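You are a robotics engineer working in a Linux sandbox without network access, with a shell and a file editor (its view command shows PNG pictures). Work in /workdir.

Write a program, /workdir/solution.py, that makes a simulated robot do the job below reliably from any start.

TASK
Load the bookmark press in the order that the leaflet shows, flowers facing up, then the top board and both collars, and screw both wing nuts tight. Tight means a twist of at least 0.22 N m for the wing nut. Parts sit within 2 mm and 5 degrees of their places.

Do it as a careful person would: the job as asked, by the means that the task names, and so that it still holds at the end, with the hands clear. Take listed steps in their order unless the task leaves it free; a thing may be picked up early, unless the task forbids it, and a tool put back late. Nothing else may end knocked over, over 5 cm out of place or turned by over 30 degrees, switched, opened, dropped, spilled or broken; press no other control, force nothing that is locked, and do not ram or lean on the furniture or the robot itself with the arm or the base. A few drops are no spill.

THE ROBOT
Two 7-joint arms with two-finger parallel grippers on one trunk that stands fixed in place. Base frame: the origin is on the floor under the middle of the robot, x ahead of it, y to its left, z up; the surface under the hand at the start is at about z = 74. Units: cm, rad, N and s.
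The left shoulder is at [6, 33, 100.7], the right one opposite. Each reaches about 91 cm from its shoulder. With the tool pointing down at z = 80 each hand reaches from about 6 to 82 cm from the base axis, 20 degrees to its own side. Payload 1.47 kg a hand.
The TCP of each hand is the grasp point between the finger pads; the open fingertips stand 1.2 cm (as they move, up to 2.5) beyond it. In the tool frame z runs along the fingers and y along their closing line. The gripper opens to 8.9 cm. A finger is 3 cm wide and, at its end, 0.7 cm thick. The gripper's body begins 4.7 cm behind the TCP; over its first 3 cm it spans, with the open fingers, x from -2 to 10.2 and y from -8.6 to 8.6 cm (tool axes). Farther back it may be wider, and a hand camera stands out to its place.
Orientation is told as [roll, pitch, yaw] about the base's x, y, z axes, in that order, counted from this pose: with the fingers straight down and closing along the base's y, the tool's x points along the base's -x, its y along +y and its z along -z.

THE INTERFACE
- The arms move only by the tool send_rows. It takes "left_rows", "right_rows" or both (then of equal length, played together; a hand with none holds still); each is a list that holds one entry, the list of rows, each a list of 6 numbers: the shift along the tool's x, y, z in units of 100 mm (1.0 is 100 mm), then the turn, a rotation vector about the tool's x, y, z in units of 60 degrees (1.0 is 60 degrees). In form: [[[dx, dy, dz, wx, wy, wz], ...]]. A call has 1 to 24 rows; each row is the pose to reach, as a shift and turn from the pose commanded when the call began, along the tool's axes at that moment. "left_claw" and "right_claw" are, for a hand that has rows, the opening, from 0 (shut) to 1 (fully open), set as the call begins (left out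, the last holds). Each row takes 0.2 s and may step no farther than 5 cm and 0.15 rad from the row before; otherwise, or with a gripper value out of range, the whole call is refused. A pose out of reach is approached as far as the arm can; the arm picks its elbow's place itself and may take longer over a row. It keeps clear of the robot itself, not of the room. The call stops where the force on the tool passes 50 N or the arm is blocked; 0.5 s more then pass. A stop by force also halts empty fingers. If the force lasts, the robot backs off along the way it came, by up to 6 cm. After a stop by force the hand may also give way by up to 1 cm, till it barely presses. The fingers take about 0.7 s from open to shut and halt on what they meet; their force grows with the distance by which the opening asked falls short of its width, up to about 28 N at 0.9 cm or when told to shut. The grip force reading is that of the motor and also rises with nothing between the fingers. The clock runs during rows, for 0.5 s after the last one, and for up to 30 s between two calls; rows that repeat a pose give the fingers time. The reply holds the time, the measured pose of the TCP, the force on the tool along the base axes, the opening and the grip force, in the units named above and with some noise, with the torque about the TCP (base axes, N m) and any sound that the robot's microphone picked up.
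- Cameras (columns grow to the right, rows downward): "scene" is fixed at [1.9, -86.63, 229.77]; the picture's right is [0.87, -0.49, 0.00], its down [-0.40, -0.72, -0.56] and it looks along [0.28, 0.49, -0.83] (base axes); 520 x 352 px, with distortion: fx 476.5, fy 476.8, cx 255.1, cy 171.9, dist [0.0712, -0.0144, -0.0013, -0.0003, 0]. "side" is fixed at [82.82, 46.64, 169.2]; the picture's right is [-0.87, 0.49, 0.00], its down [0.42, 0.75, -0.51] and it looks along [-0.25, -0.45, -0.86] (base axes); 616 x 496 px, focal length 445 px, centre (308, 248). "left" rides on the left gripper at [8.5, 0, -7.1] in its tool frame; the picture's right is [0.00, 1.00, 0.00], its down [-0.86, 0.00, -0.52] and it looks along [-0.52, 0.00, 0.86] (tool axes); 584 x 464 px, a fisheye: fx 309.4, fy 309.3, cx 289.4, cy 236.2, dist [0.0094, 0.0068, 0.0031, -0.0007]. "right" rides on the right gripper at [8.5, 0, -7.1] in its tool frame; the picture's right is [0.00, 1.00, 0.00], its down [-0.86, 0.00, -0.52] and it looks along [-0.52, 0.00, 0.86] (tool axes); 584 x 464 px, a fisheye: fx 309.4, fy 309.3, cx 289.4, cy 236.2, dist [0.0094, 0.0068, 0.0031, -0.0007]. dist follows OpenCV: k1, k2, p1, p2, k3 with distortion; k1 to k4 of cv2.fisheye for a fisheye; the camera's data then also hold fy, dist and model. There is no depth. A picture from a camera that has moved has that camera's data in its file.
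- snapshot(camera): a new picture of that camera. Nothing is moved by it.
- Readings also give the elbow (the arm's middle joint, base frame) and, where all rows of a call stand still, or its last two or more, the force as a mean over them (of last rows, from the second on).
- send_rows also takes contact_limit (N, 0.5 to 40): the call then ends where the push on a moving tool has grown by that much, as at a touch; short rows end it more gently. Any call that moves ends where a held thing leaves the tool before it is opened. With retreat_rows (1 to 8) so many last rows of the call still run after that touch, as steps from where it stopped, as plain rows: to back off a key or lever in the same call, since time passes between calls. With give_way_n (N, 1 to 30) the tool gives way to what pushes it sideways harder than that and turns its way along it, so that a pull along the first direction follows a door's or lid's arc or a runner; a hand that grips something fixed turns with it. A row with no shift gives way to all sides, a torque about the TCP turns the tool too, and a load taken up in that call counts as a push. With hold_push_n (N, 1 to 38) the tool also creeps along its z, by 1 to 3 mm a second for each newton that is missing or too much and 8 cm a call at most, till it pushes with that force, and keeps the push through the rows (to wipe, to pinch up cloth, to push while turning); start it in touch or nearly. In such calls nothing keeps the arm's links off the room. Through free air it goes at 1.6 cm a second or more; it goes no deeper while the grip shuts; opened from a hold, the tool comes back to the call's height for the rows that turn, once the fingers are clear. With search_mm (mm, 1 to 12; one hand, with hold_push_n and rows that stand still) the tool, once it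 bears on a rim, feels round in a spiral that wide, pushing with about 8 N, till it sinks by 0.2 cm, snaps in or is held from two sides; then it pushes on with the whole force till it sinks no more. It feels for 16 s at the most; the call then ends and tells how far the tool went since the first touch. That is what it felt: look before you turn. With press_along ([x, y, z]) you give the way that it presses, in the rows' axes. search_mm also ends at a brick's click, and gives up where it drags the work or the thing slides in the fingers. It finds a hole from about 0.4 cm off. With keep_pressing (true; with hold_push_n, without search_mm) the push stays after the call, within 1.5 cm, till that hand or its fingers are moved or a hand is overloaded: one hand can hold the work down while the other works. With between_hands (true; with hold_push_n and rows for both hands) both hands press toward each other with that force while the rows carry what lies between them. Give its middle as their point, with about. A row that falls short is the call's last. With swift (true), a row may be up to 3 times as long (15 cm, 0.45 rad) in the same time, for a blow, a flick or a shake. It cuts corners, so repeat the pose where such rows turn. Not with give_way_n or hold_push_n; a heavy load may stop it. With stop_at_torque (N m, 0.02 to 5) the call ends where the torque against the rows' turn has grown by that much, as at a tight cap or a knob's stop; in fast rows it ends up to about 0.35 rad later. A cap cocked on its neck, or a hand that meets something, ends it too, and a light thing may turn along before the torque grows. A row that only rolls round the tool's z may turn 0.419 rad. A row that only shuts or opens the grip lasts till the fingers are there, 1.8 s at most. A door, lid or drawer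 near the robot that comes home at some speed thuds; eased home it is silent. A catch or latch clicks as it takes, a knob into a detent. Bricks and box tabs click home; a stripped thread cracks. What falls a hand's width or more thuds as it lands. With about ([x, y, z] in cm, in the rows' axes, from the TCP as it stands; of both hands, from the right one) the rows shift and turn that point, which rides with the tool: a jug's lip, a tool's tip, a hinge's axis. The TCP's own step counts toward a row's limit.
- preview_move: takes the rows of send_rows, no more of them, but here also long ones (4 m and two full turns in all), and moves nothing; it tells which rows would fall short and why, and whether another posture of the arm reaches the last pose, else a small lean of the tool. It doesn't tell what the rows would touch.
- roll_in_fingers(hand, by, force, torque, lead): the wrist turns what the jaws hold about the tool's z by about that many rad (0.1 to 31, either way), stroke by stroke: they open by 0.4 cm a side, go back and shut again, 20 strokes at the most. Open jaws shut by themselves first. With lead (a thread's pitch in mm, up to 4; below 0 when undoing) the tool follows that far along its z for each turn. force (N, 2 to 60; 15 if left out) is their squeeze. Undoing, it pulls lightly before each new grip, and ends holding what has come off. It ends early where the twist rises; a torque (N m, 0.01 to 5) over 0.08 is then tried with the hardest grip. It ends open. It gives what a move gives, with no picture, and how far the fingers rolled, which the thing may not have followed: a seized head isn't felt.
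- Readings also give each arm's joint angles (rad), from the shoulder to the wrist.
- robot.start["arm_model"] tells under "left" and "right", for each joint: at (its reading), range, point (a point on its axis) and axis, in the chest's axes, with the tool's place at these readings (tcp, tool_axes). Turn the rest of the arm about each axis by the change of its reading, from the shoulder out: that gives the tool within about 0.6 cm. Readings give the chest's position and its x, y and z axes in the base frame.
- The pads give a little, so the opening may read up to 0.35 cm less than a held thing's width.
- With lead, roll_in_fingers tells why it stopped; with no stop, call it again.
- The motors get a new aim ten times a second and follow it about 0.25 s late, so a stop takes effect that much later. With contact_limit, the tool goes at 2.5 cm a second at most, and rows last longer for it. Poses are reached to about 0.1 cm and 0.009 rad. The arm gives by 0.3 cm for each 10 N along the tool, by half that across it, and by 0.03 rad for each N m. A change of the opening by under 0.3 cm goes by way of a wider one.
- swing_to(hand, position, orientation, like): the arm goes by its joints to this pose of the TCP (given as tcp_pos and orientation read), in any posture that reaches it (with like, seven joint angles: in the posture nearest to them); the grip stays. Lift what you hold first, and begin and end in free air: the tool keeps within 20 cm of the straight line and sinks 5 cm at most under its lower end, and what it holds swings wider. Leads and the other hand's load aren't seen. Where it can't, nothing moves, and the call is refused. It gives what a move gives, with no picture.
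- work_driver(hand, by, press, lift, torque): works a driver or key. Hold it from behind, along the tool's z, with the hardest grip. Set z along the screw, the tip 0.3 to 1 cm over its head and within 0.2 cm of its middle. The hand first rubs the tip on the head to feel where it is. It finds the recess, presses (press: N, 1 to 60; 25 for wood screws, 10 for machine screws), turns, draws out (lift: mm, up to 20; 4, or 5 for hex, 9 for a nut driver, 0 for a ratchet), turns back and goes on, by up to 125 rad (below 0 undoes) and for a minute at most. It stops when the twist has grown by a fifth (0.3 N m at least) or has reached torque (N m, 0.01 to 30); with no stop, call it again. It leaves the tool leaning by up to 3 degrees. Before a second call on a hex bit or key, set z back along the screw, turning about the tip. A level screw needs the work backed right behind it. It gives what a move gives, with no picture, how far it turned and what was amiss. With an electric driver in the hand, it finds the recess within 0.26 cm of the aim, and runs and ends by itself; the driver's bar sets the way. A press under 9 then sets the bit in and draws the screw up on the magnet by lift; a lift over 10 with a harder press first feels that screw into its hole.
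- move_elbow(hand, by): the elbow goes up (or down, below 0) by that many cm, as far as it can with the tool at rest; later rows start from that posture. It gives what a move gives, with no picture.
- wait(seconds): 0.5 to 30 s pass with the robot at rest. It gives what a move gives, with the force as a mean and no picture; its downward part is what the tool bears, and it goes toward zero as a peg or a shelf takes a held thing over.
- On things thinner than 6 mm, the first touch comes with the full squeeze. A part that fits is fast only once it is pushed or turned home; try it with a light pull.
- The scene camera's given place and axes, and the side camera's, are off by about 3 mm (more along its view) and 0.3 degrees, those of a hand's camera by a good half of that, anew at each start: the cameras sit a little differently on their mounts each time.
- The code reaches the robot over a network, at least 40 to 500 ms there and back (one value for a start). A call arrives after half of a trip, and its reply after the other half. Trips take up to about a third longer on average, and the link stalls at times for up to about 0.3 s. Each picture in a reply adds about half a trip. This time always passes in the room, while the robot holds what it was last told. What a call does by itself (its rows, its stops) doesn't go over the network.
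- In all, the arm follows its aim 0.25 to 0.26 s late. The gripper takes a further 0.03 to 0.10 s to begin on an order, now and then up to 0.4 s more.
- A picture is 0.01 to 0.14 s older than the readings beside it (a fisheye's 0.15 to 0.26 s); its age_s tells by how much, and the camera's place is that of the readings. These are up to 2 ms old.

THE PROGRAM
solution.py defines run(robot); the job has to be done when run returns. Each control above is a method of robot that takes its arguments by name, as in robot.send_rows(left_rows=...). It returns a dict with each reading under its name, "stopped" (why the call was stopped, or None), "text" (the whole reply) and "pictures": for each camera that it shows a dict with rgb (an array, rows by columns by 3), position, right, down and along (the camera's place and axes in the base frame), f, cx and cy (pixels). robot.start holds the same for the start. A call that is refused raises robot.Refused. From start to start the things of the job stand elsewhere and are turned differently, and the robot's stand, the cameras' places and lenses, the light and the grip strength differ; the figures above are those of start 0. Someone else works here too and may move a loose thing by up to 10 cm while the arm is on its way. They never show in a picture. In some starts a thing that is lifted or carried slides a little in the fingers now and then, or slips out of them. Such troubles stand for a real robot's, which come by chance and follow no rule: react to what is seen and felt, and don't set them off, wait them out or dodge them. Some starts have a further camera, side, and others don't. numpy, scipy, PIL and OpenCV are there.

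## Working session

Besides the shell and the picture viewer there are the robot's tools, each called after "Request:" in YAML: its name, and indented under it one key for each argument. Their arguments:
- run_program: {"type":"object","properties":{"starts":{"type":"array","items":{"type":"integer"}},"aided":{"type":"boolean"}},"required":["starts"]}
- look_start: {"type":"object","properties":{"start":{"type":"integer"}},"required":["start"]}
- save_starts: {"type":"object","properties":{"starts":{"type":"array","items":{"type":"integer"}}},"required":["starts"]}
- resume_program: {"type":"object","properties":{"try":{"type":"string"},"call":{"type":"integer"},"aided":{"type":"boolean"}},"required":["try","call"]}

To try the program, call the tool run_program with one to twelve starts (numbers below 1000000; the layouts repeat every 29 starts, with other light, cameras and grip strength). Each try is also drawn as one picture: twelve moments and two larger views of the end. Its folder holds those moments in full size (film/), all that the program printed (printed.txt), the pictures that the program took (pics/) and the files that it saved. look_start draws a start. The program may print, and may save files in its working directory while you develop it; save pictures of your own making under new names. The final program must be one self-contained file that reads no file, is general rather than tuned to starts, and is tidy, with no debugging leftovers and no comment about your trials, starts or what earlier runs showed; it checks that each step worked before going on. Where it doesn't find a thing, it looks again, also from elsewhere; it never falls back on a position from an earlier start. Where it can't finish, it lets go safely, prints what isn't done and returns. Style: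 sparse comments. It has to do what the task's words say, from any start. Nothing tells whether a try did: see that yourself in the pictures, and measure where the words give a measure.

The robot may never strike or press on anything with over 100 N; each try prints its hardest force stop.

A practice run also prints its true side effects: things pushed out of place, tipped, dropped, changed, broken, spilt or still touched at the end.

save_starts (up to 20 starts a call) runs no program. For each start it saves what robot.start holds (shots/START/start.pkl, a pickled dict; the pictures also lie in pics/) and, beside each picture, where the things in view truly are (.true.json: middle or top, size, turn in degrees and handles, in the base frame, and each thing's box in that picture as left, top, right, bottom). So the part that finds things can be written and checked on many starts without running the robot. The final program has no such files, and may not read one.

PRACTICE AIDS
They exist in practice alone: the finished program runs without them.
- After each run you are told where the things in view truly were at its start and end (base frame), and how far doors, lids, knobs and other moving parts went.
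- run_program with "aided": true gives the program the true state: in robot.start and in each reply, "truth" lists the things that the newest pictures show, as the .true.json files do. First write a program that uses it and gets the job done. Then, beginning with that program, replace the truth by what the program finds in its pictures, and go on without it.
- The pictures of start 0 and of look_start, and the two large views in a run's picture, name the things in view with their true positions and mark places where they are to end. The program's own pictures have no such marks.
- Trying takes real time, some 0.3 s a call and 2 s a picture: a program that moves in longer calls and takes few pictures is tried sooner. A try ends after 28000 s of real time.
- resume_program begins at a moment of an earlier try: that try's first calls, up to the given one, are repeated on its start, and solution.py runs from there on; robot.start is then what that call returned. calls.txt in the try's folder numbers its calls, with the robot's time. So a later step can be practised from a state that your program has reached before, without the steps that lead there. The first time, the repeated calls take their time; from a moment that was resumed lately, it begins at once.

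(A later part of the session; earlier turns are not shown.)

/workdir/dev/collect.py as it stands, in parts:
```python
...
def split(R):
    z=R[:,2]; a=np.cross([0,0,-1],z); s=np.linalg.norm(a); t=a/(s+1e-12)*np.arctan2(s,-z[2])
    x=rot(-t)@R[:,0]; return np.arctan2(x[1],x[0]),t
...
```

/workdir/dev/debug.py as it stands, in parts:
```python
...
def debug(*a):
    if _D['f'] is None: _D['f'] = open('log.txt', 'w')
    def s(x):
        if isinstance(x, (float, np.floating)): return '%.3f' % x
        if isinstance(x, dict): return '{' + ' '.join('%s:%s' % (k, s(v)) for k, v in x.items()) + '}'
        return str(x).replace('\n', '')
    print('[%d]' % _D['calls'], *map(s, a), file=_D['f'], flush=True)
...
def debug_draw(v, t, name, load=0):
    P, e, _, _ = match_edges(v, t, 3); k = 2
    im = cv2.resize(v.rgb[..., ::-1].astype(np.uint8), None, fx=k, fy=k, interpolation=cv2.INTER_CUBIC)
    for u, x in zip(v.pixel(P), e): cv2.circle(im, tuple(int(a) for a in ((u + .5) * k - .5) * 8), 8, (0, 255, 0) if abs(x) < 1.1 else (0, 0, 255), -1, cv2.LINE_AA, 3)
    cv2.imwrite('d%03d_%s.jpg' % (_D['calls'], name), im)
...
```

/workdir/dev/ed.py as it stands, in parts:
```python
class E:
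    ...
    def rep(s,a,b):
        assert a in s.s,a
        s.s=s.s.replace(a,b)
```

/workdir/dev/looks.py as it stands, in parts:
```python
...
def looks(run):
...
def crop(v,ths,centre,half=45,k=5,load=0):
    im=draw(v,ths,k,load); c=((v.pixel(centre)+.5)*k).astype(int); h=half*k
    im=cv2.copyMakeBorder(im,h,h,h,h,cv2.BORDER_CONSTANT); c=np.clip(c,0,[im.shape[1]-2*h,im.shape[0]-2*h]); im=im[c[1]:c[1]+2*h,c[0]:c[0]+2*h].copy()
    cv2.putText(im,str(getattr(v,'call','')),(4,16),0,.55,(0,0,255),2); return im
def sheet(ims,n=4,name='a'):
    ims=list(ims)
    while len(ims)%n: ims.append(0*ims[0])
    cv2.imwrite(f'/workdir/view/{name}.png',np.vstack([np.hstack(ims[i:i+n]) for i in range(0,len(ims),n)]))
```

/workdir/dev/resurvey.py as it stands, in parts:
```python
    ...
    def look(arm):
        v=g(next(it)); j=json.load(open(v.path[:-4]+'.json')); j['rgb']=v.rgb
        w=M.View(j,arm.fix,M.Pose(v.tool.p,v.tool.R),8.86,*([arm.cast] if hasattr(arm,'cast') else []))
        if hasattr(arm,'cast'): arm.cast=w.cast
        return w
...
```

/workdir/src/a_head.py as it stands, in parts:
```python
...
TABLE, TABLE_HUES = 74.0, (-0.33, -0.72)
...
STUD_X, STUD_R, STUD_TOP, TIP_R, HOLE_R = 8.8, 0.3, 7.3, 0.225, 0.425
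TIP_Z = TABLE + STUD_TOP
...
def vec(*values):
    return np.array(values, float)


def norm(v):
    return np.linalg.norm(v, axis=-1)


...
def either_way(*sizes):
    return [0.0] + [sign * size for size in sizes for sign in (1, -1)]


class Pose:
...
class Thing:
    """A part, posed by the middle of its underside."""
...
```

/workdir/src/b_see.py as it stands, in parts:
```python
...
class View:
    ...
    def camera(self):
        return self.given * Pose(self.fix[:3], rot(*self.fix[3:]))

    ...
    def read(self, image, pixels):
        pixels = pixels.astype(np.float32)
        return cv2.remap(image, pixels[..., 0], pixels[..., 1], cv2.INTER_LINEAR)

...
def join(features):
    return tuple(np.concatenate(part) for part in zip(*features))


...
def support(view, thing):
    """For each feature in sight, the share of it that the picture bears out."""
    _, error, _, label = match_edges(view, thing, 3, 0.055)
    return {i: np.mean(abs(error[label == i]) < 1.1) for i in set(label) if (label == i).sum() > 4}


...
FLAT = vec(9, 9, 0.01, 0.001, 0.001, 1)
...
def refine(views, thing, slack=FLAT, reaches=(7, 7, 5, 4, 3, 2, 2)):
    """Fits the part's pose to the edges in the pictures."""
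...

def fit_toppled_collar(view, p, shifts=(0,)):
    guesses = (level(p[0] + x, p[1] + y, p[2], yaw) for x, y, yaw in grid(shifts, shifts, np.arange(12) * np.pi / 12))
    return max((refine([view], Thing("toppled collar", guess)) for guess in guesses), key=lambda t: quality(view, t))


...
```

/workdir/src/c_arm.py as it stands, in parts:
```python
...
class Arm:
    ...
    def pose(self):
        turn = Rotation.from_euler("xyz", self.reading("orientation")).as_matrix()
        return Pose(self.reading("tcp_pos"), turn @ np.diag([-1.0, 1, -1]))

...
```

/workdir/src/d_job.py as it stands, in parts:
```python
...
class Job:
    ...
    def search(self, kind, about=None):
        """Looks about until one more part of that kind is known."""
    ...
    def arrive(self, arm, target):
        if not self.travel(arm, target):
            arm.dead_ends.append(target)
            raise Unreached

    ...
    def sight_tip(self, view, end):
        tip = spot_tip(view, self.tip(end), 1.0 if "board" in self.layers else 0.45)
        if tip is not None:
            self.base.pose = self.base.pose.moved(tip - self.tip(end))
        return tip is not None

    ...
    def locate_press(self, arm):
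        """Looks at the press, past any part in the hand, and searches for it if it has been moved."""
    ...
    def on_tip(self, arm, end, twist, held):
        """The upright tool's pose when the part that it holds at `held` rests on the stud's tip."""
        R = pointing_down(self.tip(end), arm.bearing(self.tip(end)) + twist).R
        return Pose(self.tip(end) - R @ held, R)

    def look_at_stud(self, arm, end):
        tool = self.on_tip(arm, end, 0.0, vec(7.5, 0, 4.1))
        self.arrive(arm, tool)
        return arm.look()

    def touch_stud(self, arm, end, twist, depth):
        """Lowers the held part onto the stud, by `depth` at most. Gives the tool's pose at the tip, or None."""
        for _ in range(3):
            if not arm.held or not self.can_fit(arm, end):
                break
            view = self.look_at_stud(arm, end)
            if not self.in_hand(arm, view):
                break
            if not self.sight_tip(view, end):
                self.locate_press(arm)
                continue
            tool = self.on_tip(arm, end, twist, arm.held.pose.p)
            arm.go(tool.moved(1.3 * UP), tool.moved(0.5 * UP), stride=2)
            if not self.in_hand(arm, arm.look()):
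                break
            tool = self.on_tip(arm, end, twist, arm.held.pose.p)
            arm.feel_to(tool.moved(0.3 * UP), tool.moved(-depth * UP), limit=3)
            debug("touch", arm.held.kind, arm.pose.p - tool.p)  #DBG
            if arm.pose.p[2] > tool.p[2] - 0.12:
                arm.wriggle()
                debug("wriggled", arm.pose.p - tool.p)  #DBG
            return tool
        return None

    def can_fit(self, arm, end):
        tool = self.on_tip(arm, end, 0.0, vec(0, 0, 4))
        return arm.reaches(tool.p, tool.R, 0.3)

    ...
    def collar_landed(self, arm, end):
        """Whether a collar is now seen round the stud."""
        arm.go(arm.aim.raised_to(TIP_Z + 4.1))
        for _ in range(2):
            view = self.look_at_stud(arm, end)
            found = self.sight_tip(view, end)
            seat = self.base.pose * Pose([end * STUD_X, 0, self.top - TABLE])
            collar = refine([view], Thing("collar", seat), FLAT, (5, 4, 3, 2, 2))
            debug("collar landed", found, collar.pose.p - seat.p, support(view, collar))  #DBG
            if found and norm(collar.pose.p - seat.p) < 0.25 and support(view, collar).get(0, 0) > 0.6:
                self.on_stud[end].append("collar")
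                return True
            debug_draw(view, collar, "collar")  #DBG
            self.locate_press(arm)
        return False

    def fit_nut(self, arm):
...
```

View /workdir/runs/036_start10075/d243_collar.jpg

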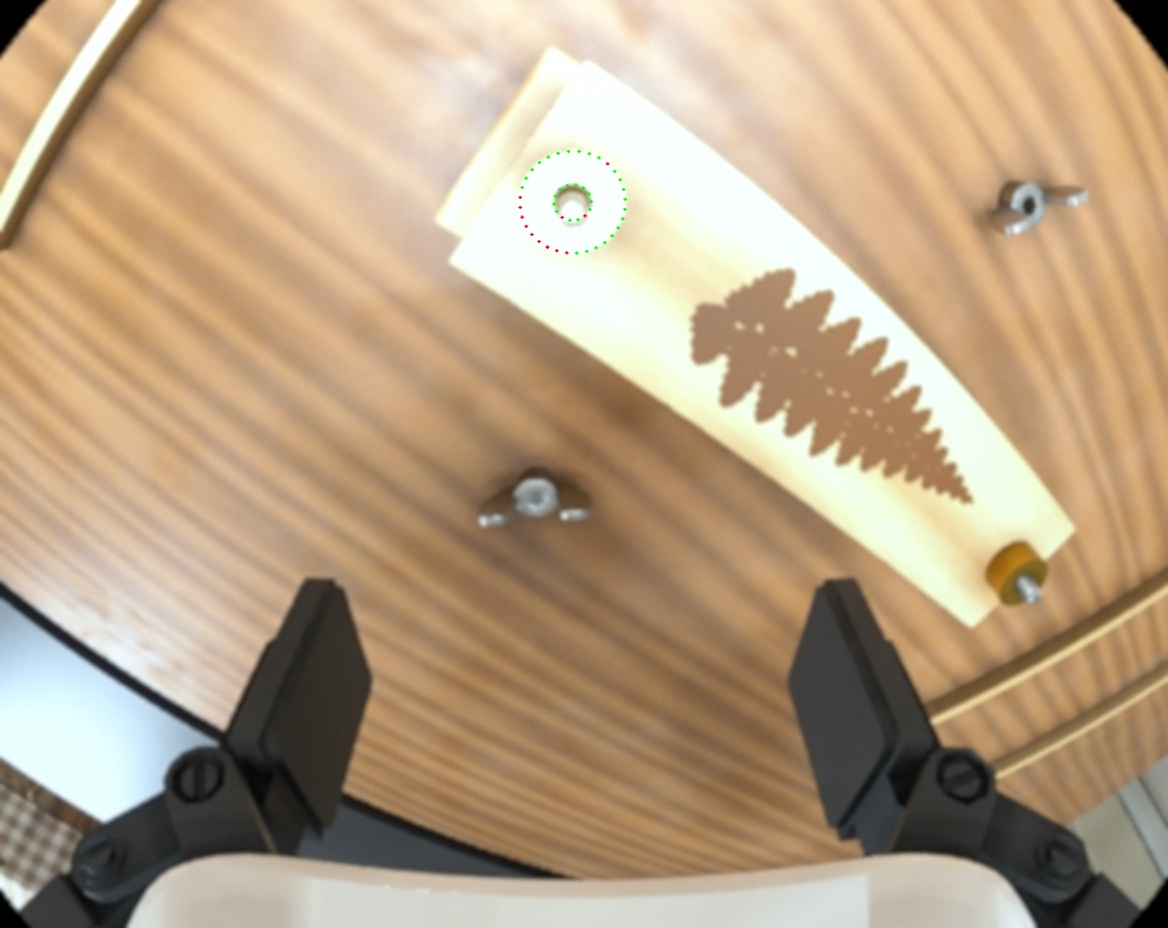

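```bash
cd /workdir && cat > /tmp/t.py <<'E'
from looks import *
g=looks('036_start10075')
ims=[]
for c,p in ((202,[54.35,-10.15]),(209,[54.35,-10.15]),(232,[52.6,7.4]),(234,[52.6,7.4]),(243,[52.6,7.4]),(245,[52.6,7.4]),(249,[52.6,7.4]),(256,[52.6,7.4])):
    v=g(c); print(c,v.camera.p-[*p,TIP_Z]); ims.append(crop(v,[],vec(*p,80.5),40,4))
sheet(ims,4)
E
cd dev && python /tmp/t.py 2>&1 || PYTHONPATH=/workdir/dev python /tmp/t.py; cat ../src/c_arm.py | sed -n 1,290p
```

```text
Traceback (most recent call last):
  File "/tmp/t.py", line 1, in <module>
    from looks import *
ModuleNotFoundError: No module named 'looks'
# ---------------------------------------------------------------- moving


GIVE, SPLAY = 0.05, 0.027  # cm per N of downward push: up, and away from the shoulder
TWIST_RANGE, FINGER_TAPER = 2.5, 0.38


def head_and_lean(R):
    lean = rot_onto(-UP, R[:, 2])
    x = lean.T @ R[:, 0]
    return np.arctan2(x[1], x[0]), rotvec(lean)


def turn_between(a, b):
    return norm(rotvec(a.R.T @ b.R))


class Arm:
    def __init__(self, robot, side):
        self.robot, self.side, self.reply = robot, side, robot.start
        self.sign = 1 if side == "left" else -1
        self.shoulder = vec(6, 33 * self.sign, 100.7)
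        self.home = pointing_down([27, 46 * self.sign, 102], 0.55 * self.sign)
        self.fix, self.cast = np.zeros(6), None
        self.aim, self.doubt, self.push = self.pose, np.full(3, 0.01), 0.0
        self.dead_ends = []
        self.held, self.held_width = None, 0.0

    def reading(self, name):
        return np.array(self.reply[f"{self.side}_{name}"], float)

    @property
    def pose(self):
        turn = Rotation.from_euler("xyz", self.reading("orientation")).as_matrix()
        return Pose(self.reading("tcp_pos"), turn @ np.diag([-1.0, 1, -1]))

    @property
    def opening(self):
        return float(self.reading("opening"))

    @property
    def elbow_sag(self):
        """How far the elbow has swung from its highest place."""
        axis = self.pose.at([0, 0, -24.7]) - self.shoulder
        top, now = np.cross(axis, UP), np.cross(axis, self.reading("elbow") - self.shoulder)
        return np.arctan2(norm(np.cross(top, now)), top @ now)

    def bearing(self, p):
        return np.arctan2(p[..., 1] - self.shoulder[1], p[..., 0] - self.shoulder[0])

    def twist(self, p, R):
        """The last joint's angle, nearly: how far the camera is turned from pointing away from the shoulder."""
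        return wrap(np.arctan2(R[..., 1, 0], R[..., 0, 0]) - self.bearing(p))

    def spare_reach(self, p, R):
        z = R[..., 2]
        wrist = p - 24.7 * z - self.shoulder
        along = (wrist * z).sum(-1)
        return 64.88 - np.hypot(along, norm(wrist - along[..., None] * z) - 7.6)

    def reaches(self, p, R, spare=0.7):
        possible = (self.spare_reach(p, R) > spare) & (abs(self.twist(p, R)) < TWIST_RANGE)
        for pose in self.dead_ends:
            possible &= (norm(p - pose.p) > 4) | ((R * pose.R).sum((-2, -1)) < 2.9)
        return possible & (norm((p - self.shoulder)[..., :2]) > 24)

    def can_be_at(self, tool, rise, boxes, cloud, gap=0.25):
        """Whether the pose, and the one that much above it, are within reach and clear of the cloud."""
        way = [tool, tool.moved(rise * UP)]
        return all(self.reaches(pose.p, pose.R) and clearance(pose, boxes, cloud) > gap for pose in way)

    def is_at(self, pose):
        return norm(self.pose.p - pose.p) < 0.9 and turn_between(self.pose, pose) < 0.04

    def steps(self, start, end, stride=4.5, ease=False):
        """A straight way, on which the wrist turns the way that keeps it from its stop."""
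        ends = []
        for pose in (start, end):
            head, lean = head_and_lean(pose.R)
            ends.append(np.r_[pose.p, self.bearing(pose.p) + wrap(head - self.bearing(pose.p)), lean])
        change = ends[1] - ends[0]
        count = np.ceil(max(1, norm(change[:3]) / stride, (abs(change[3]) + norm(change[4:])) / 0.14))
        slowing = count - 0.5 ** np.arange(1, 6) if ease and norm(change[:3]) > 0.5 * count else []
        way = ends[0] + change * np.r_[np.arange(1, count), slowing, count][:, None] / count
        return [Pose(q[:3], rot(*q[4:]) @ pointing_down(q[:3], q[3]).R) for q in way]

    def follow(self, aim, scatter, unsure=0.0):
        """Keeps track of the commanded pose, from which rows count. The readings scatter about it."""
        off, load = self.pose.p - aim.p, max(0.0, norm(self.reading("ft_force")) - 2)
        self.doubt += np.square(unsure) + 2e-5 + (norm(off) > 0.9 + GIVE * load)
        share = self.doubt / (self.doubt + scatter ** 2 + (0.3 * load) ** 2)
        self.doubt *= 1 - share
        turn = rotvec(self.pose.R @ aim.R.T)
        turned = norm(turn) > 0.012 + 0.05 * norm(self.reading("wrist_torque"))
        self.aim = Pose(aim.p + share * off, rot(*turn * (1 if turned else share[0])) @ aim.R)

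    def play(self, poses, opening=None, **options):
        """Sends the poses as rows; gives the reason if they were stopped or fell short."""
        if opening is not None:
            options[f"{self.side}_claw"] = float(np.clip(opening / FULL_OPENING, 0, 1))
        before, self.push = self.push, options.get("hold_push_n", 0.0)
        if self.push:
            splay = SPLAY * (self.push - before) * heading(self.bearing(self.aim.p))
            poses = [pose.moved(-min(1, 0.4 * row) * splay) for row, pose in enumerate(poses, 1)]
        for first in range(0, len(poses), 24):
            part = poses[first:first + 24]
            rows = [self.aim.inv() * pose for pose in part]
            numbers = [np.r_[row.p / 10, rotvec(row.R) / (np.pi / 3)].tolist() for row in rows]
            self.reply = self.robot.send_rows(**{f"{self.side}_rows": [numbers]}, **options)
            stopped = self.reply["stopped"]
            debug_move(self, part, options)  #DBG
            if stopped and "row's line" not in stopped:
                self.aim, self.doubt, self.push = self.pose, np.full(3, 1e-3), 0.0
            elif stopped or self.push:
                push = self.reading("ft_force")[2]
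                self.follow(part[-1].raised_to(self.pose.p[2] - GIVE * push), 0.06, (0.06 + 0.03 * push) * UP)
            else:
                strides = norm(np.diff([np.zeros(3)] + [row.p for row in rows], axis=0))
                scatter, unsure = (0.06 + 0.05 * strides[-4:].max(), 0.035) if strides.any() else (0.2, 0.0)
                self.follow(part[-1], scatter, unsure)
                stopped = None if self.is_at(part[-1]) or not strides.any() else "fell short"
            if self.held and (stopped or self.opening < 0.7 * self.held_width):
                self.check_hold()
            if stopped:
                return stopped
        return None

    def rest(self, seconds=0.5):
        self.reply = self.robot.wait(seconds=seconds)

    def check_hold(self):
        self.rest()
        if self.opening < (0.15 if self.held.small else 4):
            where, self.held = (self.pose * self.held.pose).p, None
            raise Lost(where)

    def go(self, *corners, opening=None, stride=4.5, **options):
        poses = [self.aim]
        for corner in corners:
            poses += self.steps(poses[-1], corner, stride, ease=corner is corners[-1]) + [corner]
        return self.play(poses[1:], opening, **options)

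    def rise(self, height, **options):
        return self.go(self.aim.moved(height * UP), **options)

    def feel_to(self, *corners, limit=4.0):
        """Moves slowly and stops at a touch."""
        return self.go(*corners, stride=0.4, contact_limit=limit)

    def roll(self, angle, step, pause=0, opening=None, **options):
        """Turns the upright hand clockwise, as seen from above."""
        angles = np.linspace(0, -angle, int(np.ceil(abs(angle) / step)) + 1)[1:]
        return self.play([self.aim] * pause + [self.aim.turned(a) for a in angles], opening, **options)

    def wriggle(self):
        """Rubs what it holds round in small circles, pressing lightly, so that it finds its way onto a stud."""
        shifts = [0.17 * np.sin(np.pi * t) * heading(8 * np.pi * t) for t in np.linspace(0, 1, 24)]
        self.play([self.aim.moved(shift) for shift in shifts], hold_push_n=2.5)

    def bear_down(self, push, sideways=0.0):
        """Presses down, and shifts so that the level part of the push comes nearer to `sideways`."""
        shift = 0.02 * (self.reading("ft_force") + sideways) * [1, 1, 0]
        self.play([self.aim.moved(shift)] * 3, hold_push_n=push)

    def ease_off(self):
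        """Takes the push away by degrees, so that nothing springs aside."""
        while self.push > 3:
            self.bear_down(max(1.0, self.push - 6))
        self.go(Pose(self.pose.p, self.aim.R))

    def set_jaws(self, opening):
        self.play([self.aim] * 4, opening)

    def shut_on(self, grip):
        """Shuts in two stages, so that fingers which miss the part, and grow longer, don't ram the table."""
        for opening in (0.7 * grip.width, 0):
            self.set_jaws(opening)
            if not 0.8 * grip.width - 0.3 < self.opening < grip.width + (3 if grip.skew else 0.4):
                return False
        return True

    def let_go(self, opening):
        self.held = None
        self.set_jaws(opening)

    def raise_elbow(self):
        self.reply = self.robot.move_elbow(hand=self.side, by=20)
        debug("elbow", self.elbow_sag, self.pose.p - self.aim.p, self.reply["text"][:200])  #DBG
        self.follow(self.aim, 0.1, 0.06)

    def swing_home(self):
        euler = Rotation.from_matrix(self.home.R @ np.diag([-1.0, 1, -1])).as_euler("xyz")
        self.reply = self.robot.swing_to(hand=self.side, position=self.home.p.tolist(), orientation=euler.tolist(),
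                                         like=[-0.55, 0, 0, 2, 0, 1.2, 0])
        self.follow(self.home, 0.1)

    def look(self):
        picture = self.robot.snapshot(camera=self.side)["pictures"][self.side]
        debug_look(self)  #DBG
        view = View(picture, self.fix, self.pose, self.opening, self.cast)
        self.cast = view.cast
        return view


def hand_boxes(opening, held=None):
    """The gripper, and what it holds, as boxes: (pose in the tool's axes, low corner, high corner)."""
    tip, inner = fingertip(opening), opening / 2
    boxes = [([-2.2, -8.6, -8], [2.2, 8.6, -4.7]), ([0, -4.5, -12], [10.2, 4.5, -4.7]), ([-5, -6, -27], [9, 6, -7.7]),
             ([-1.6, -inner - 2.2, -5], [1.6, inner + 2.2, tip - 3.7]),
             ([-1.5, inner, -4], [1.5, inner + 0.75, tip]), ([-1.5, -inner - 0.75, -4], [1.5, -inner, tip])]
    boxes = [(Pose([0, 0, 0]), vec(*low), vec(*high)) for low, high in boxes]
    for side in (-1, 1):
        back = Pose([0, side * (inner + 0.4), tip], rot(side * FINGER_TAPER, 0, 0))
        boxes.append((back, vec(-1.5, -0.3, -4), vec(1.5, 0.3, -0.2)))
    return boxes + [part_box(held)] if held else boxes


def part_box(thing):
    half = np.array(thing.size[:2]) / 2
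    return thing.pose, np.r_[-half, 0], np.r_[half, STUD_TOP]


def clearance(tool, boxes, cloud):
    """The least distance from the boxes, riding on the tool, to the points of the cloud."""
    near = tool.local(cloud[(abs(cloud[:, :2] - tool.p[:2]) < 26).all(1)])
    gaps = [9.0]
    for pose, low, high in boxes if len(near) else ():
        points = pose.local(near)
        gaps.append(norm(np.maximum(np.maximum(low - points, points - high), 0)).min())
    return min(gaps)


def room_round(thing, cloud):
    return clearance(thing.pose, [part_box(Thing(thing.kind, Pose([0, 0, 0])))], cloud)


def finger_corners(opening):
    return grid([-1.5, 1.5], [-opening / 2 - 0.7, -opening / 2, opening / 2, opening / 2 + 0.7], [fingertip(opening)])


class Grip:
    """A way to hold a part: the tool's pose in the part's axes. Only a plain one will do to fit the part."""

    def __init__(self, kind, cost, head, lean=0.0, roll=0.0, skew=0.0, offset=0.0, depth=0.0):
        length, width, height = SIZE[kind]
        across = {"collar": 2.0, "nut": 3.8 if abs(skew) > 1 else 1.4}.get(kind, width)
        self.cost, self.skew, self.width = cost, skew, across
        if length > 5:
            self.plain = not (roll or skew) and lean <= 0.2 and abs(offset) <= 2.5
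            self.opening = min(FULL_OPENING, (width + 3 * abs(np.sin(skew))) / np.cos(skew) + 1.4)
        else:
            self.plain = {"toppled nut": lean < 0, "toppled collar": True}.get(kind, not (skew or lean or offset))
            self.opening = 5.6 if skew else across + 2.0
        R = pointing_down([0, 0, 0], head + skew, lean, roll).R
        bite = R @ vec(-1.5 * min(1, lean / 0.6), 0, fingertip(across))
        lowest = max(min(R[2] @ [x, y, fingertip(across)] for x in (-1.5, 1.5)) for y in (-across / 2, across / 2))
        self.pose = Pose(offset * heading(head) + [-bite[0], -bite[1], height - depth - lowest], R)
        self.feet = self.pose.at(np.r_[finger_corners(across), finger_corners(self.opening)])


@functools.lru_cache(None)
def grips(kind):
    """All the grips for a kind of part, the best first."""
    leans, height = (0, 0.1, 0.2, 0.35, 0.5, 0.65, 0.8, 0.95), SIZE[kind][2]
    if kind == "collar":
        ways = [Grip(kind, 4 * lean + abs(offset), head, lean, offset=offset, depth=0.85)
                for head in np.arange(24) * np.pi / 12 for lean in leans for offset in either_way(0.7)]
    elif kind == "nut":
        ways = [Grip(kind, 4 * lean + 3 * abs(skew), head, lean, skew=skew, depth=1.9) for head in (0, np.pi)
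                for lean in leans for skew in either_way(0.25, 0.5, 1.35, 1.57)]
    elif kind.startswith("toppled"):
        ways = [Grip(kind, 2 * abs(lean), head, lean, depth=1.48)
                for head, lean in np.r_[[[0, -0.35]], grid((0, np.pi), leans[:4])]]
    else:
        depths = (height - 0.2, 0.65, 0.35) if height > 1 else (height + 0.35, height - 0.03)
        rolls, skews, offsets = either_way(0.08, 0.2, 0.4), either_way(0.2, 0.4, 0.55), either_way(2.3, 4.5, 6.5)
        ways = []
        for head, lean, roll, skew, offset, depth in grid((0, np.pi), leans, rolls, skews, offsets, depths):
            cost = 3 * lean + 9 * abs(roll) + 7 * abs(skew) + 0.2 * abs(offset) + 2 * (depths[0] - depth)
            if cost < 10.5 and (abs(roll) < 0.3 or not skew):
                ways.append(Grip(kind, cost, head, lean, roll, skew, offset, depth))
    ways.sort(key=lambda way: way.cost)
    return ways, np.array([way.pose.p for way in ways]), np.array([way.pose.R for way in ways])

Traceback (most recent call last):
  File "/tmp/t.py", line 1, in <module>
    from looks import *
  File "/workdir/dev/looks.py", line 2, in <module>
    from data import *
  File "/workdir/dev/data.py", line 1, in <module>
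    import sys,pickle,numpy as np,cv2,glob,importlib.util,types
ModuleNotFoundError: No module named 'cv2'
```

View /workdir/view/a.png

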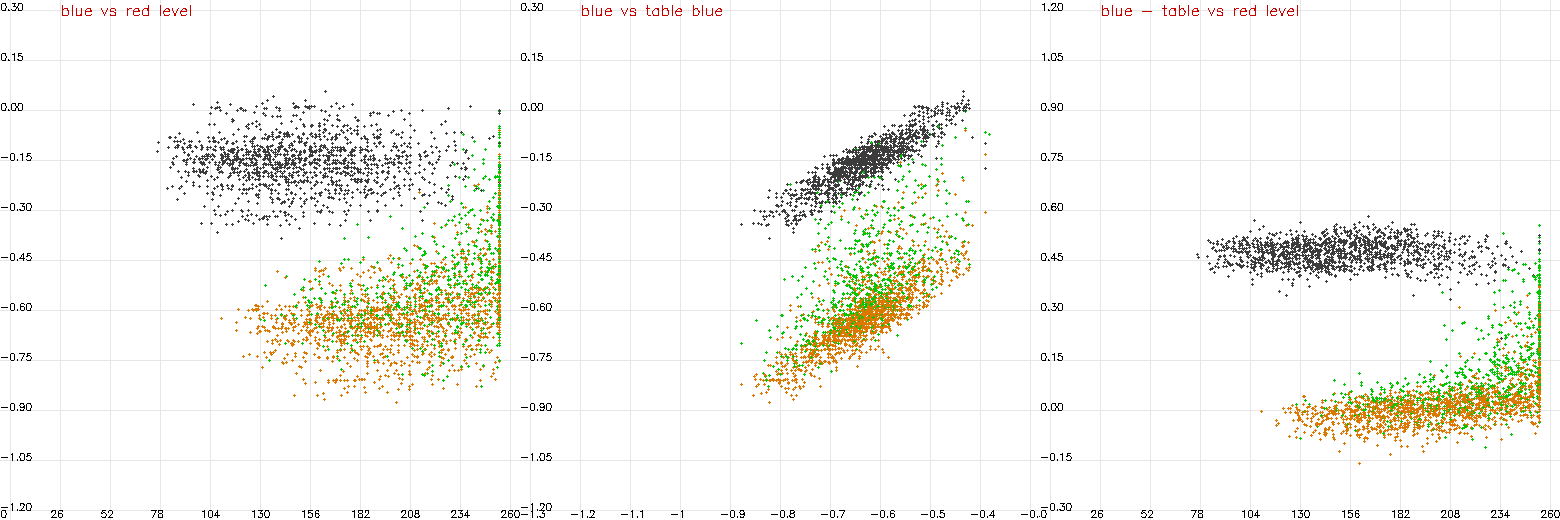

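```bash
cd /workdir && cp /tmp/t.py dev/t.py && python dev/t.py
```

```text
202 [ 1.07  0.45 11.29]
209 [ 1.23  0.4  11.29]
232 [ 1.11  0.89 11.09]
234 [ 0.22 -0.03 11.57]
243 [ 1.12  0.78 11.24]
245 [ 0.08  0.07 11.62]
249 [ 0.16 -0.   11.68]
256 [ 1.17  0.79 11.23]
```

View /workdir/view/a.png

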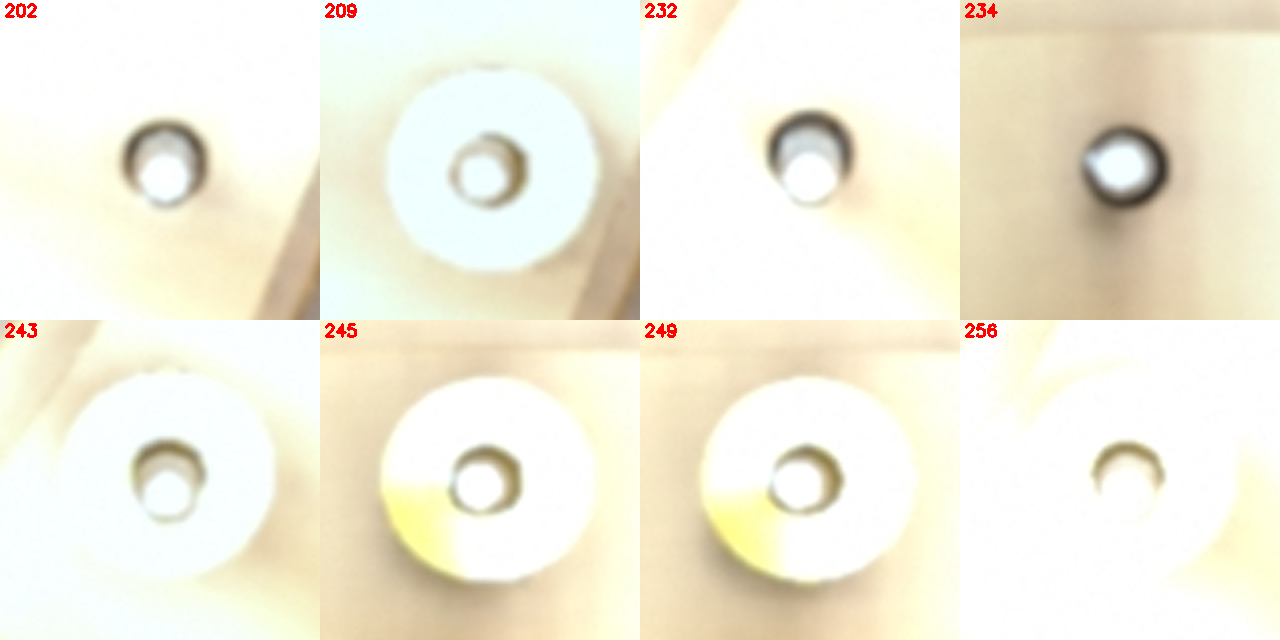

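```bash
cd /workdir && grep -n "def either_way" -A3 src/a_head.py && python - <<'E'
import sys; sys.path.insert(0,'/workdir/dev')
from ed import E
with E('src/d_job.py') as e:
    e.rep('''    def look_at_stud(self, arm, end):
        tool = self.on_tip(arm, end, 0.0, vec(7.5, 0, 4.1))
        self.arrive(arm, tool)
        return arm.look()
''','''    def look_at_stud(self, arm, end, turn):
        """A picture from over the stud. A turn of the hand changes the glare on it."""
        self.arrive(arm, self.on_tip(arm, end, turn, vec(8.5 if turn else 7.5, 0, 4.1)))
        return arm.look()
''')
    e.rep('''        for _ in range(3):
            if not arm.held or not self.can_fit(arm, end):
                break
            view = self.look_at_stud(arm, end)
''','''        for turn in either_way(1.2, 0.6):
            if not arm.held or not self.can_fit(arm, end):
                break
            view = self.look_at_stud(arm, end, turn)
''')
    e.rep('''        for _ in range(2):
            view = self.look_at_stud(arm, end)
            found = self.sight_tip(view, end)
            seat = self.base.pose * Pose([end * STUD_X, 0, self.top - TABLE])
            collar = refine([view], Thing("collar", seat), FLAT, (5, 4, 3, 2, 2))
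            debug("collar landed", found, collar.pose.p - seat.p, support(view, collar))  #DBG
            if found and norm(collar.pose.p - seat.p) < 0.25 and support(view, collar).get(0, 0) > 0.6:
                self.on_stud[end].append("collar")
                return True
            debug_draw(view, collar, "collar")  #DBG
            self.locate_press(arm)
        return False
''','''        from_aside = arm.look()
        for turn in either_way(1.2):
            from_above = self.look_at_stud(arm, end, turn)
            if self.sight_tip(from_above, end):
                seat = self.base.pose * Pose([end * STUD_X, 0, self.top - TABLE])
                shows_collar(from_aside, seat)  #DBG
                if shows_collar(from_above, seat) or shows_collar(from_aside, seat):
                    self.on_stud[end].append("collar")
                    return True
            self.locate_press(arm)
        return False
''')
with E('src/b_see.py') as e:
    e.rep('''def fit_toppled_collar(''','''def shows_collar(view, place):
    collar = refine([view], Thing("collar", place), FLAT, (5, 4, 3, 2, 2))
    debug("collar seen", norm((view.camera.p - place.p)[:2]), collar.pose.p - place.p, support(view, collar))  #DBG
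    return norm(collar.pose.p - place.p) < 0.25 and support(view, collar).get(0, 0) > 0.6


def fit_toppled_collar(''')
E
cat > dev/margins.py <<'E'
import re,glob,sys,numpy as np
for d in sorted(sum([glob.glob(f'/workdir/runs/{b}_*') for b in sys.argv[1:]],[])):
    try: L=open(d+'/log.txt').read().splitlines()
    except: continue
    tips=[tuple(map(float,l.split()[-2:])) for l in L if re.match(r'\[\d+\] tip \[',l)]
    lid=[float(l.split()[-1]) for l in L if '] lid ' in l]
    nut=[float(m.group(1)) for l in L if 'nutfit' in l for m in [re.search(r'\{0:([\d.]+)',l)] if m]
    sm=[np.mean([float(x) for x in re.findall(r'\d:([\d.]+)',l)] or [0]) for l in L if '] small ' in l]
    col=[float(m.group(1)) for l in L if 'collar landed' in l or 'collar seen' in l for m in [re.search(r'\{0:([\d.]+)',l)] if m]
    f=lambda a:' '.join(f'{x:.2f}' for x in sorted(a)[:3])
    print(d[-14:],'tip',f([t[0] for t in tips]),'| lid',f(lid),'| nut',f(nut),'| small',f(sm),'| col',f(col),'| lost',sum('LOST' in l for l in L),'restage',sum('restage' in l for l in L))
E
python dev/margins.py 027 028 036
```

```text
74:def either_way(*sizes):
75-    return [0.0] + [sign * size for size in sizes for sign in (1, -1)]
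76-
77-
s/027_start462 tip -0.02 0.28 0.43 | lid 0.63 0.64 0.79 | nut  | small 0.06 0.93 0.93 | col 1.00 | lost 23 restage 7
s/027_start463 tip 0.26 0.39 0.43 | lid 0.18 0.52 0.55 | nut 0.03 0.25 0.70 | small 0.14 0.71 0.79 | col 0.00 0.00 1.00 | lost 17 restage 7
s/027_start464 tip 0.00 0.01 0.01 | lid 0.49 0.50 0.73 | nut  | small 1.00 1.00 1.00 | col 0.00 0.00 0.28 | lost 8 restage 2
s/027_start465 tip 0.00 0.00 0.23 | lid 0.80 0.81 0.84 | nut  | small 0.44 0.86 0.96 | col 0.00 0.00 1.00 | lost 19 restage 2
s/027_start466 tip 0.38 0.39 0.42 | lid 0.49 0.69 0.71 | nut 0.30 0.55 0.68 | small 0.73 0.76 0.86 | col 0.00 0.00 0.00 | lost 14 restage 2
s/027_start467 tip 0.16 0.36 0.39 | lid 0.64 0.72 0.76 | nut 0.90 0.93 0.95 | small 0.88 0.89 0.90 | col 0.00 0.00 0.00 | lost 13 restage 3
s/027_start468 tip 0.03 0.08 0.45 | lid 0.15 0.17 0.18 | nut 0.23 0.28 0.33 | small 0.79 0.83 0.90 | col 0.03 0.16 0.34 | lost 13 restage 9
s/027_start469 tip 0.00 0.00 0.43 | lid 0.79 0.86 0.88 | nut  | small 0.91 1.00 1.00 | col 0.00 0.00 0.06 | lost 5 restage 1
s/027_start470 tip 0.22 0.22 0.28 | lid 0.49 0.55 0.80 | nut 0.85 0.85 0.88 | small 0.09 0.34 0.81 | col 0.00 0.00 0.00 | lost 13 restage 7
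s/027_start471 tip 0.03 0.35 0.53 | lid 0.29 0.73 0.83 | nut 0.47 0.85 0.90 | small 0.81 0.88 0.89 | col 1.00 1.00 | lost 29 restage 7
s/027_start472 tip 0.30 0.45 0.55 | lid 0.72 0.77 0.79 | nut  | small 0.89 0.96 1.00 | col 0.00 0.00 1.00 | lost 10 restage 1
s/027_start473 tip -0.00 0.12 0.20 | lid 0.35 0.54 0.84 | nut 0.12 0.15 0.17 | small 0.07 0.77 0.82 | col 0.00 0.00 0.00 | lost 12 restage 5
s/028_start480 tip 0.34 0.39 0.48 | lid 0.27 0.68 0.88 | nut 0.85 0.85 0.88 | small 0.88 0.89 0.90 | col 1.00 1.00 | lost 0 restage 1
s/028_start481 tip 0.17 0.29 0.34 | lid 0.42 0.53 0.63 | nut 0.80 0.80 0.85 | small 0.21 0.30 0.66 | col 1.00 1.00 | lost 6 restage 2
s/028_start482 tip -0.02 -0.02 0.25 | lid 0.24 0.66 0.87 | nut 0.35 0.78 0.80 | small 0.74 0.79 0.85 | col 0.75 1.00 | lost 0 restage 0
s/028_start483 tip 0.60 0.67 0.69 | lid 0.38 0.68 0.82 | nut 0.80 0.85 0.88 | small 0.84 0.85 0.89 | col 1.00 1.00 | lost 0 restage 3
s/028_start484 tip 0.36 0.36 0.40 | lid 0.52 0.61 0.72 | nut 0.78 0.82 0.88 | small 0.61 0.90 0.91 | col 1.00 1.00 | lost 0 restage 1
s/028_start485 tip 0.00 0.00 0.01 | lid 0.22 0.44 0.50 | nut 0.07 0.10 0.10 | small 0.75 0.86 0.88 | col 0.84 1.00 | lost 0 restage 0
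s/028_start486 tip -0.00 0.00 0.00 | lid 0.46 0.47 0.69 | nut 0.40 0.90 0.90 | small 0.50 0.72 0.85 | col 1.00 1.00 | lost 3 restage 4
s/028_start487 tip 0.00 0.00 0.28 | lid 0.27 0.39 0.41 | nut 0.80 0.85 0.85 | small 0.79 0.79 0.83 | col 1.00 1.00 | lost 0 restage 0
s/028_start488 tip 0.29 0.37 0.50 | lid 0.40 0.63 0.87 | nut 0.70 0.72 0.82 | small 0.82 0.83 0.88 | col 1.00 1.00 | lost 0 restage 0
s/028_start489 tip 0.17 0.26 0.30 | lid 0.39 0.58 0.80 | nut 0.25 0.38 0.47 | small 0.79 0.91 0.93 | col 1.00 1.00 | lost 0 restage 0
s/028_start490 tip 0.29 0.49 0.61 | lid 0.26 0.36 0.52 | nut 0.33 0.42 0.78 | small 0.69 0.69 0.86 | col 1.00 1.00 | lost 2 restage 3
s/028_start491 tip 0.15 0.33 0.42 | lid 0.21 0.24 0.51 | nut 0.72 0.75 0.75 | small 0.80 0.82 0.84 | col 0.00 0.00 0.00 | lost 1 restage 4
036_start10000 tip 0.56 0.57 0.61 | lid 0.27 0.49 0.77 | nut 0.17 0.55 0.78 | small 0.79 0.89 0.89 | col 1.00 1.00 | lost 0 restage 0
036_start10002 tip 0.08 0.15 0.15 | lid 0.31 0.37 0.51 | nut 0.88 0.90 0.90 | small 0.60 0.79 0.84 | col 0.53 0.84 0.84 | lost 1 restage 3
036_start10012 tip 0.29 0.39 0.59 | lid 0.50 0.54 0.77 | nut 0.88 0.90 0.90 | small 0.82 0.91 0.92 | col 0.97 1.00 | lost 1 restage 2
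036_start10015 tip 0.41 0.42 0.45 | lid 0.11 0.41 0.57 | nut 0.82 0.85 0.88 | small 0.82 0.86 0.88 | col 1.00 1.00 | lost 0 restage 0
036_start10021 tip 0.04 0.07 0.35 | lid 0.26 0.41 0.54 | nut 0.25 0.35 0.85 | small 0.80 0.82 0.86 | col 0.84 1.00 | lost 1 restage 2
036_start10027 tip 0.00 0.00 0.01 | lid 0.52 0.60 0.67 | nut 0.88 0.90 0.93 | small 0.82 0.85 0.90 | col 1.00 1.00 | lost 2 restage 3
036_start10034 tip 0.22 0.26 0.39 | lid 0.57 0.58 0.83 | nut 0.90 0.90 0.90 | small 0.84 0.84 0.94 | col 1.00 1.00 | lost 2 restage 2
036_start10039 tip 0.00 0.00 0.23 | lid 0.25 0.50 0.84 | nut 0.33 0.88 0.88 | small 0.11 0.80 0.80 | col 0.75 0.97 | lost 4 restage 4
036_start10075 tip 0.01 0.08 0.10 | lid 0.62 0.63 0.64 | nut  | small 0.89 0.93 0.94 | col 0.12 0.41 0.47 | lost 1 restage 2
036_start10091 tip 0.24 0.28 0.33 | lid 0.36 0.54 0.63 | nut 0.15 0.30 0.33 | small 0.76 0.80 0.89 | col 1.00 1.00 | lost 1 restage 2
036_start10093 tip 0.00 0.00 0.35 | lid 0.35 0.50 0.50 | nut 0.82 0.82 0.88 | small 0.85 0.90 0.94 | col 1.00 1.00 | lost 0 restage 0
s/036_start509 tip 0.27 0.27 0.36 | lid 0.40 0.57 0.83 | nut 0.47 0.50 0.85 | small 0.80 0.81 0.91 | col 0.88 1.00 | lost 0 restage 1
```

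```bash
cd /workdir && for r in 028_start485 036_start10091 028_start489; do echo == $r; grep -n "nutfit\|STROKE" runs/$r/log.txt | grep -B2 -A2 "{0:0\.[0-5]" | cut -c1-170 | head -40; done; echo; grep -v " mv \|TIGHT\|STROKE\|nutfit\|\] tip \|\] lid\|studs\|\] small\|held\|seen" runs/036_start10039/log.txt | cut -c1-150 | sed -n 15,80p
```

```text
== 028_start485
494:[406] nutfit [61.147 10.014 80.904] [-0.207  0.295  0.   ] dyaw 0.028 {0:1.000 1:1.000 2:0.357 3:1.000}
498:[409] STROKE z 80.854 by hand 81.236 None
501:[412] nutfit [61.29   9.995 80.854] [ 0.142 -0.019 -0.   ] dyaw 0.045 {0:0.100 1:1.000 2:0.571 3:0.357}
505:[415] STROKE z 80.804 by hand 81.106 None
508:[418] nutfit [61.246 10.07  80.804] [0.099 0.056 0.   ] dyaw 0.023 {0:0.650 1:0.600 2:1.000 3:1.000}
512:[421] STROKE z 80.754 by hand 81.038 None
515:[424] nutfit [61.072 10.202 80.754] [-0.174  0.132  0.   ] dyaw 0.004 {0:0.100 1:0.900 2:0.500 3:0.429}
519:[427] STROKE z 80.704 by hand 80.957 None
522:[430] nutfit [61.197 10.164 80.704] [-0.049  0.095  0.   ] dyaw 0.002 {0:0.475 1:0.400 2:1.000 3:1.000}
526:[433] STROKE z 80.654 by hand 80.985 None
529:[436] nutfit [61.111 10.137 80.654] [-0.135  0.067  0.   ] dyaw -0.011 {0:0.125 1:1.000 2:0.429 3:0.357}
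533:[439] STROKE z 80.604 by hand 80.918 None
536:[442] nutfit [61.358 10.042 80.604] [ 0.112 -0.027  0.   ] dyaw 0.002 {0:0.550 1:0.000 2:1.000 3:0.929}
540:[445] STROKE z 80.554 by hand 80.740 None
543:[448] nutfit [61.182 10.123 80.554] [-0.064  0.053 -0.   ] dyaw -0.103 {0:0.175 1:0.200 2:0.643 3:0.214}
547:[451] STROKE z 80.504 by hand 80.728 None
550:[454] nutfit [61.247 10.174 80.504] [ 0.001  0.104 -0.   ] dyaw 0.018 {0:0.475 1:0.700 2:0.786 3:0.857}
604:[492] nutfit [61.1   10.151 80.455] [-0.146  0.081  0.   ] dyaw 0.050 {0:0.075 1:0.900 2:0.429 3:0.500}
621:[508] nutfit [61.264  9.926 80.451] [ 0.018 -0.144  0.   ] dyaw -0.008 {0:0.275 1:0.300 2:0.357 3:0.500}
== 036_start10091
344:[287] nutfit [58.169 11.113 80.657] [ 0.046 -0.317  0.001] dyaw 0.011 {0:1.000 1:1.000 2:0.643 3:1.000}
348:[290] STROKE z 80.607 by hand 80.818 None
351:[293] nutfit [58.169 11.057 80.607] [-0.    -0.057 -0.   ] dyaw -0.091 {0:0.300 1:0.800 2:0.786 3:0.357}
355:[296] STROKE z 80.557 by hand 80.856 None
358:[299] nutfit [58.23  11.327 80.558] [0.061 0.214 0.001] dyaw -0.003 {0:0.975 1:1.000 2:0.357 3:1.000}
--
511:[422] nutfit [64.665 -6.104 80.904] [ 0.18  -0.228  0.001] dyaw -0.003 {0:1.000 1:1.000 2:0.643 3:0.929}
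515:[425] STROKE z 80.854 by hand 81.137 None
518:[428] nutfit [64.584 -6.006 80.854] [-0.082  0.097 -0.   ] dyaw 0.021 {0:0.425 1:0.600 2:0.786 3:1.000}
522:[431] STROKE z 80.804 by hand 81.127 None
525:[434] nutfit [64.725 -6.11  80.804] [ 0.059 -0.006 -0.   ] dyaw 0.027 {0:0.150 1:0.400 2:0.429 3:0.286}
529:[437] STROKE z 80.754 by hand 81.047 None
532:[440] nutfit [64.825 -6.301 80.755] [ 0.16  -0.197  0.001] dyaw 0.029 {0:0.950 1:1.000 2:0.429 3:0.929}
--
539:[446] nutfit [64.851 -6.475 80.706] [ 0.026 -0.174  0.001] dyaw 0.004 {0:0.950 1:1.000 2:0.500 3:1.000}
543:[449] STROKE z 80.656 by hand 80.916 None
546:[452] nutfit [64.805 -6.465 80.657] [-0.046  0.01   0.   ] dyaw -0.000 {0:0.325 1:0.400 2:0.929 3:0.929}
550:[455] STROKE z 80.606 by hand 80.838 None
553:[458] nutfit [64.745 -6.615 80.607] [-0.106 -0.14   0.001] dyaw -0.003 {0:0.825 1:1.000 2:0.500 3:1.000}
== 028_start489
283:[235] nutfit [ 57.95  -10.763  80.951] [ 0.108 -0.272  0.001] dyaw 0.002 {0:0.950 1:1.000 2:0.714 3:1.000}
287:[238] STROKE z 80.901 by hand 81.118 None
290:[241] nutfit [ 57.834 -10.607  80.901] [-0.115  0.156  0.   ] dyaw 0.007 {0:0.475 1:0.300 2:0.929 3:1.000}
294:[244] STROKE z 80.851 by hand 80.978 None
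297:[247] nutfit [ 57.984 -10.862  80.852] [ 0.034 -0.099  0.001] dyaw 0.003 {0:0.950 1:1.000 2:0.429 3:0.786}
--
318:[265] nutfit [ 58.272 -11.584  80.706] [ 0.151 -0.091  0.001] dyaw 0.001 {0:1.000 1:1.000 2:0.571 3:1.000}
322:[268] STROKE z 80.656 by hand 80.928 None
325:[271] nutfit [ 58.326 -11.567  80.655] [ 0.055  0.017 -0.   ] dyaw 0.003 {0:0.250 1:0.100 2:1.000 3:1.000}
329:[274] STROKE z 80.606 by hand 81.016 None
332:[277] nutfit [ 58.223 -11.507  80.605] [-0.049  0.077 -0.   ] dyaw -0.049 {0:0.375 1:0.400 2:0.357 3:0.429}
336:[280] STROKE z 80.556 by hand 80.789 None
339:[283] nutfit [ 58.141 -11.71   80.557] [-0.131 -0.125  0.001] dyaw -0.007 {0:0.900 1:1.000 2:0.786 3:1.000}

[32]  thing base [45.506 -8.08  73.997] yaw 113 tilt 0.0 5.942
[32] leaflet [84.5 -9.  74. ] fix [array([ 0.094,  0.076, -0.188, -0.004, -0.002, -0.001]), array([ 0.117,  0.006,  0.321, -0.002, -0.001,  0.002])]
[32] fetch felt [ 74.851 -40.974  75.254] right True cost 0.000 skew 0.000 [-0.    -0.     1.885]
[44] LOST felt [45.626 -8.04  82.537]
[46] fetch pink [ 58.528 -39.226  75.216] right True cost 0.000 skew 0.000 [-0.    -0.     1.885]
[57] LOST pink [ 56.067 -32.99   83.662]
[63] fallen [ 66.701 -40.125  75.213] 0.000 0.988 ['glare', 'glare', 'glare']
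[63] fallen [ 54.851 -34.268  75.414] 0.082 0.973 ['pink', 'pink', 'pink']
[63] fallen [ 50.354 -38.407  75.197] 0.000 0.716 ['blue', 'blue', 'blue']
[63] searched pink [('pink', array([ 54.851, -34.268,  75.414]), 0.08, 0.97)]
[63] fetch pink [ 54.851 -34.268  75.414] right True cost 1.520 skew 0.000 [ 2.274 -0.     2.403]
[76] LOST pink [ 54.326 -30.136  83.816]
[82] fallen [ 53.625 -32.777  75.498] 0.081 0.993 ['pink', 'pink', 'pink']
[82] fallen [ 66.686 -40.132  75.209] 0.000 0.975 ['glare', 'glare', None]
[82] fallen [ 50.369 -38.431  75.196] 0.000 0.687 ['blue', 'blue', 'blue']
[82] searched pink [('pink', array([ 53.625, -32.777,  75.498]), 0.08, 0.99)]
[82] fetch pink [ 53.625 -32.777  75.498] right True cost 1.060 skew 0.000 [-0.026 -0.     2.403]
[95] LOST pink [ 52.962 -30.862  83.995]
[101] fallen [ 51.82  -30.188  75.583] 0.015 0.914 ['pink', 'pink', 'pink']
[101] fallen [ 66.598 -39.429  75.742] 0.081 0.656 ['glare', 'glare', None]
[101] searched pink [('pink', array([ 51.82 , -30.188,  75.583]), 0.02, 0.91)]
[101] fetch pink [ 51.82  -30.188  75.583] right True cost 1.520 skew 0.000 [ 2.274 -0.     2.403]
[125] DONE pink
[125] fetch card [49.07  18.553 75.194] right True cost 0.000 skew 0.000 [0.    0.    1.885]
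[141] DONE card
[141] fetch white [57.264 17.931 75.208] left True cost 0.000 skew 0.000 [-0.    -0.     1.885]
[159] DONE white
[159] fetch card [ 66.709 -40.115  75.204] right True cost 0.000 skew 0.000 [-0.    -0.     1.885]
[177] DONE card
[177] fetch blue [ 50.378 -38.351  75.207] right True cost 0.000 skew 0.000 [-0.    -0.     1.885]
[195] DONE blue
[195] fetch felt [65.47  17.333 75.196] left True cost 0.000 skew 0.000 [-0.    -0.     1.885]
[213] DONE felt
[213] fetch board [88.12  21.284 73.999] left False cost 2.400 skew 0.000 [-4.474  0.     2.88 ]
[221] restage [65.472 17.335 75.196]
[222] elbow 0.599 [-0.063  0.013  0.021] time_s: 530.5left_tcp_pos: [84.2, 19.14, 79.51]left_orientation: [0.002, 0.487, -2.632]left_ft_force: [-0.2, 
[229] fetch board [65.472 17.335 75.196] left True cost 0.000 skew 0.000 [-0.    -0.     2.435]
[246] DONE board
[246] fetch collar [ 60.29  -11.616  74.   ] left True cost 0.000 skew 0.000 [0.    0.    2.672]
[259] touch collar [-0.006  0.056 -1.872]
[263] collar landed True [0.013 0.017 0.004] {0:0.969 1:0.929}
[263] DONE collar
[263] fetch collar [ 67.71  -17.166  74.   ] right True cost 0.000 skew 0.000 [-0.     0.     2.672]
[275] restage [ 41. -18.  74.]
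[281] fetch collar [ 41. -18.  74.] right True cost 0.000 skew 0.000 [-0.     0.     2.672]
[295] touch collar [-0.021  0.025 -1.831]
[299] collar landed True [-0.031  0.008  0.003] {0:0.750 1:1.000}
[299] DONE collar
[299] fetch nut [73.295 -8.577 74.   ] right False cost 0.400 skew 0.000 [-0.004  0.     2.864]
[307] restage [ 71. -12.  74.]
[312] fetch nut [ 71. -12.  74.] right True cost 0.000 skew 0.000 [0.    0.    2.727]
[326] touch nut [ 0.082 -0.061 -0.237]
[327] nut sunk [ 0.052 -0.131 -0.327]
[460] base before [46.65  -9.395 73.997] 112.989
[462] base after [46.373 -9.375 74.   ] 114.968
[462] DONE nut
[462] fetch nut [ 78.629 -25.249  74.   ] right False cost 0.800 skew 0.000 [-0.012  0.     2.975]
[470] restage [ 71. -24.  74.]
[475] fetch nut [ 71. -24.  74.] right True cost 0.000 skew 0.000 [0.    0.    2.727]
[489] touch nut [ 0.014  0.048 -0.248]
[490] nut sunk [ 0.014 -0.052 -0.298]
[621] base before [47.363 -9.848 73.999] 114.968
[623] base after [ 46.938 -10.066  74.   ] 111.128
[623] DONE nut
```

```bash
cd /workdir && cat > dev/t.py <<'E'
from looks import *
ims=[]
for run,cs,p in (('028_start485',(406,412,424,430),[61.2,10.1,81.7]),('036_start10091',(422,428,434,440),[64.65,-6.1,81.7])):
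    g=looks(run)
    for c in cs:
        v=g(c); ims.append(crop(v,[],vec(*p),55,3))
sheet(ims,4)
E
python dev/t.py
```

```text
(no output)
```

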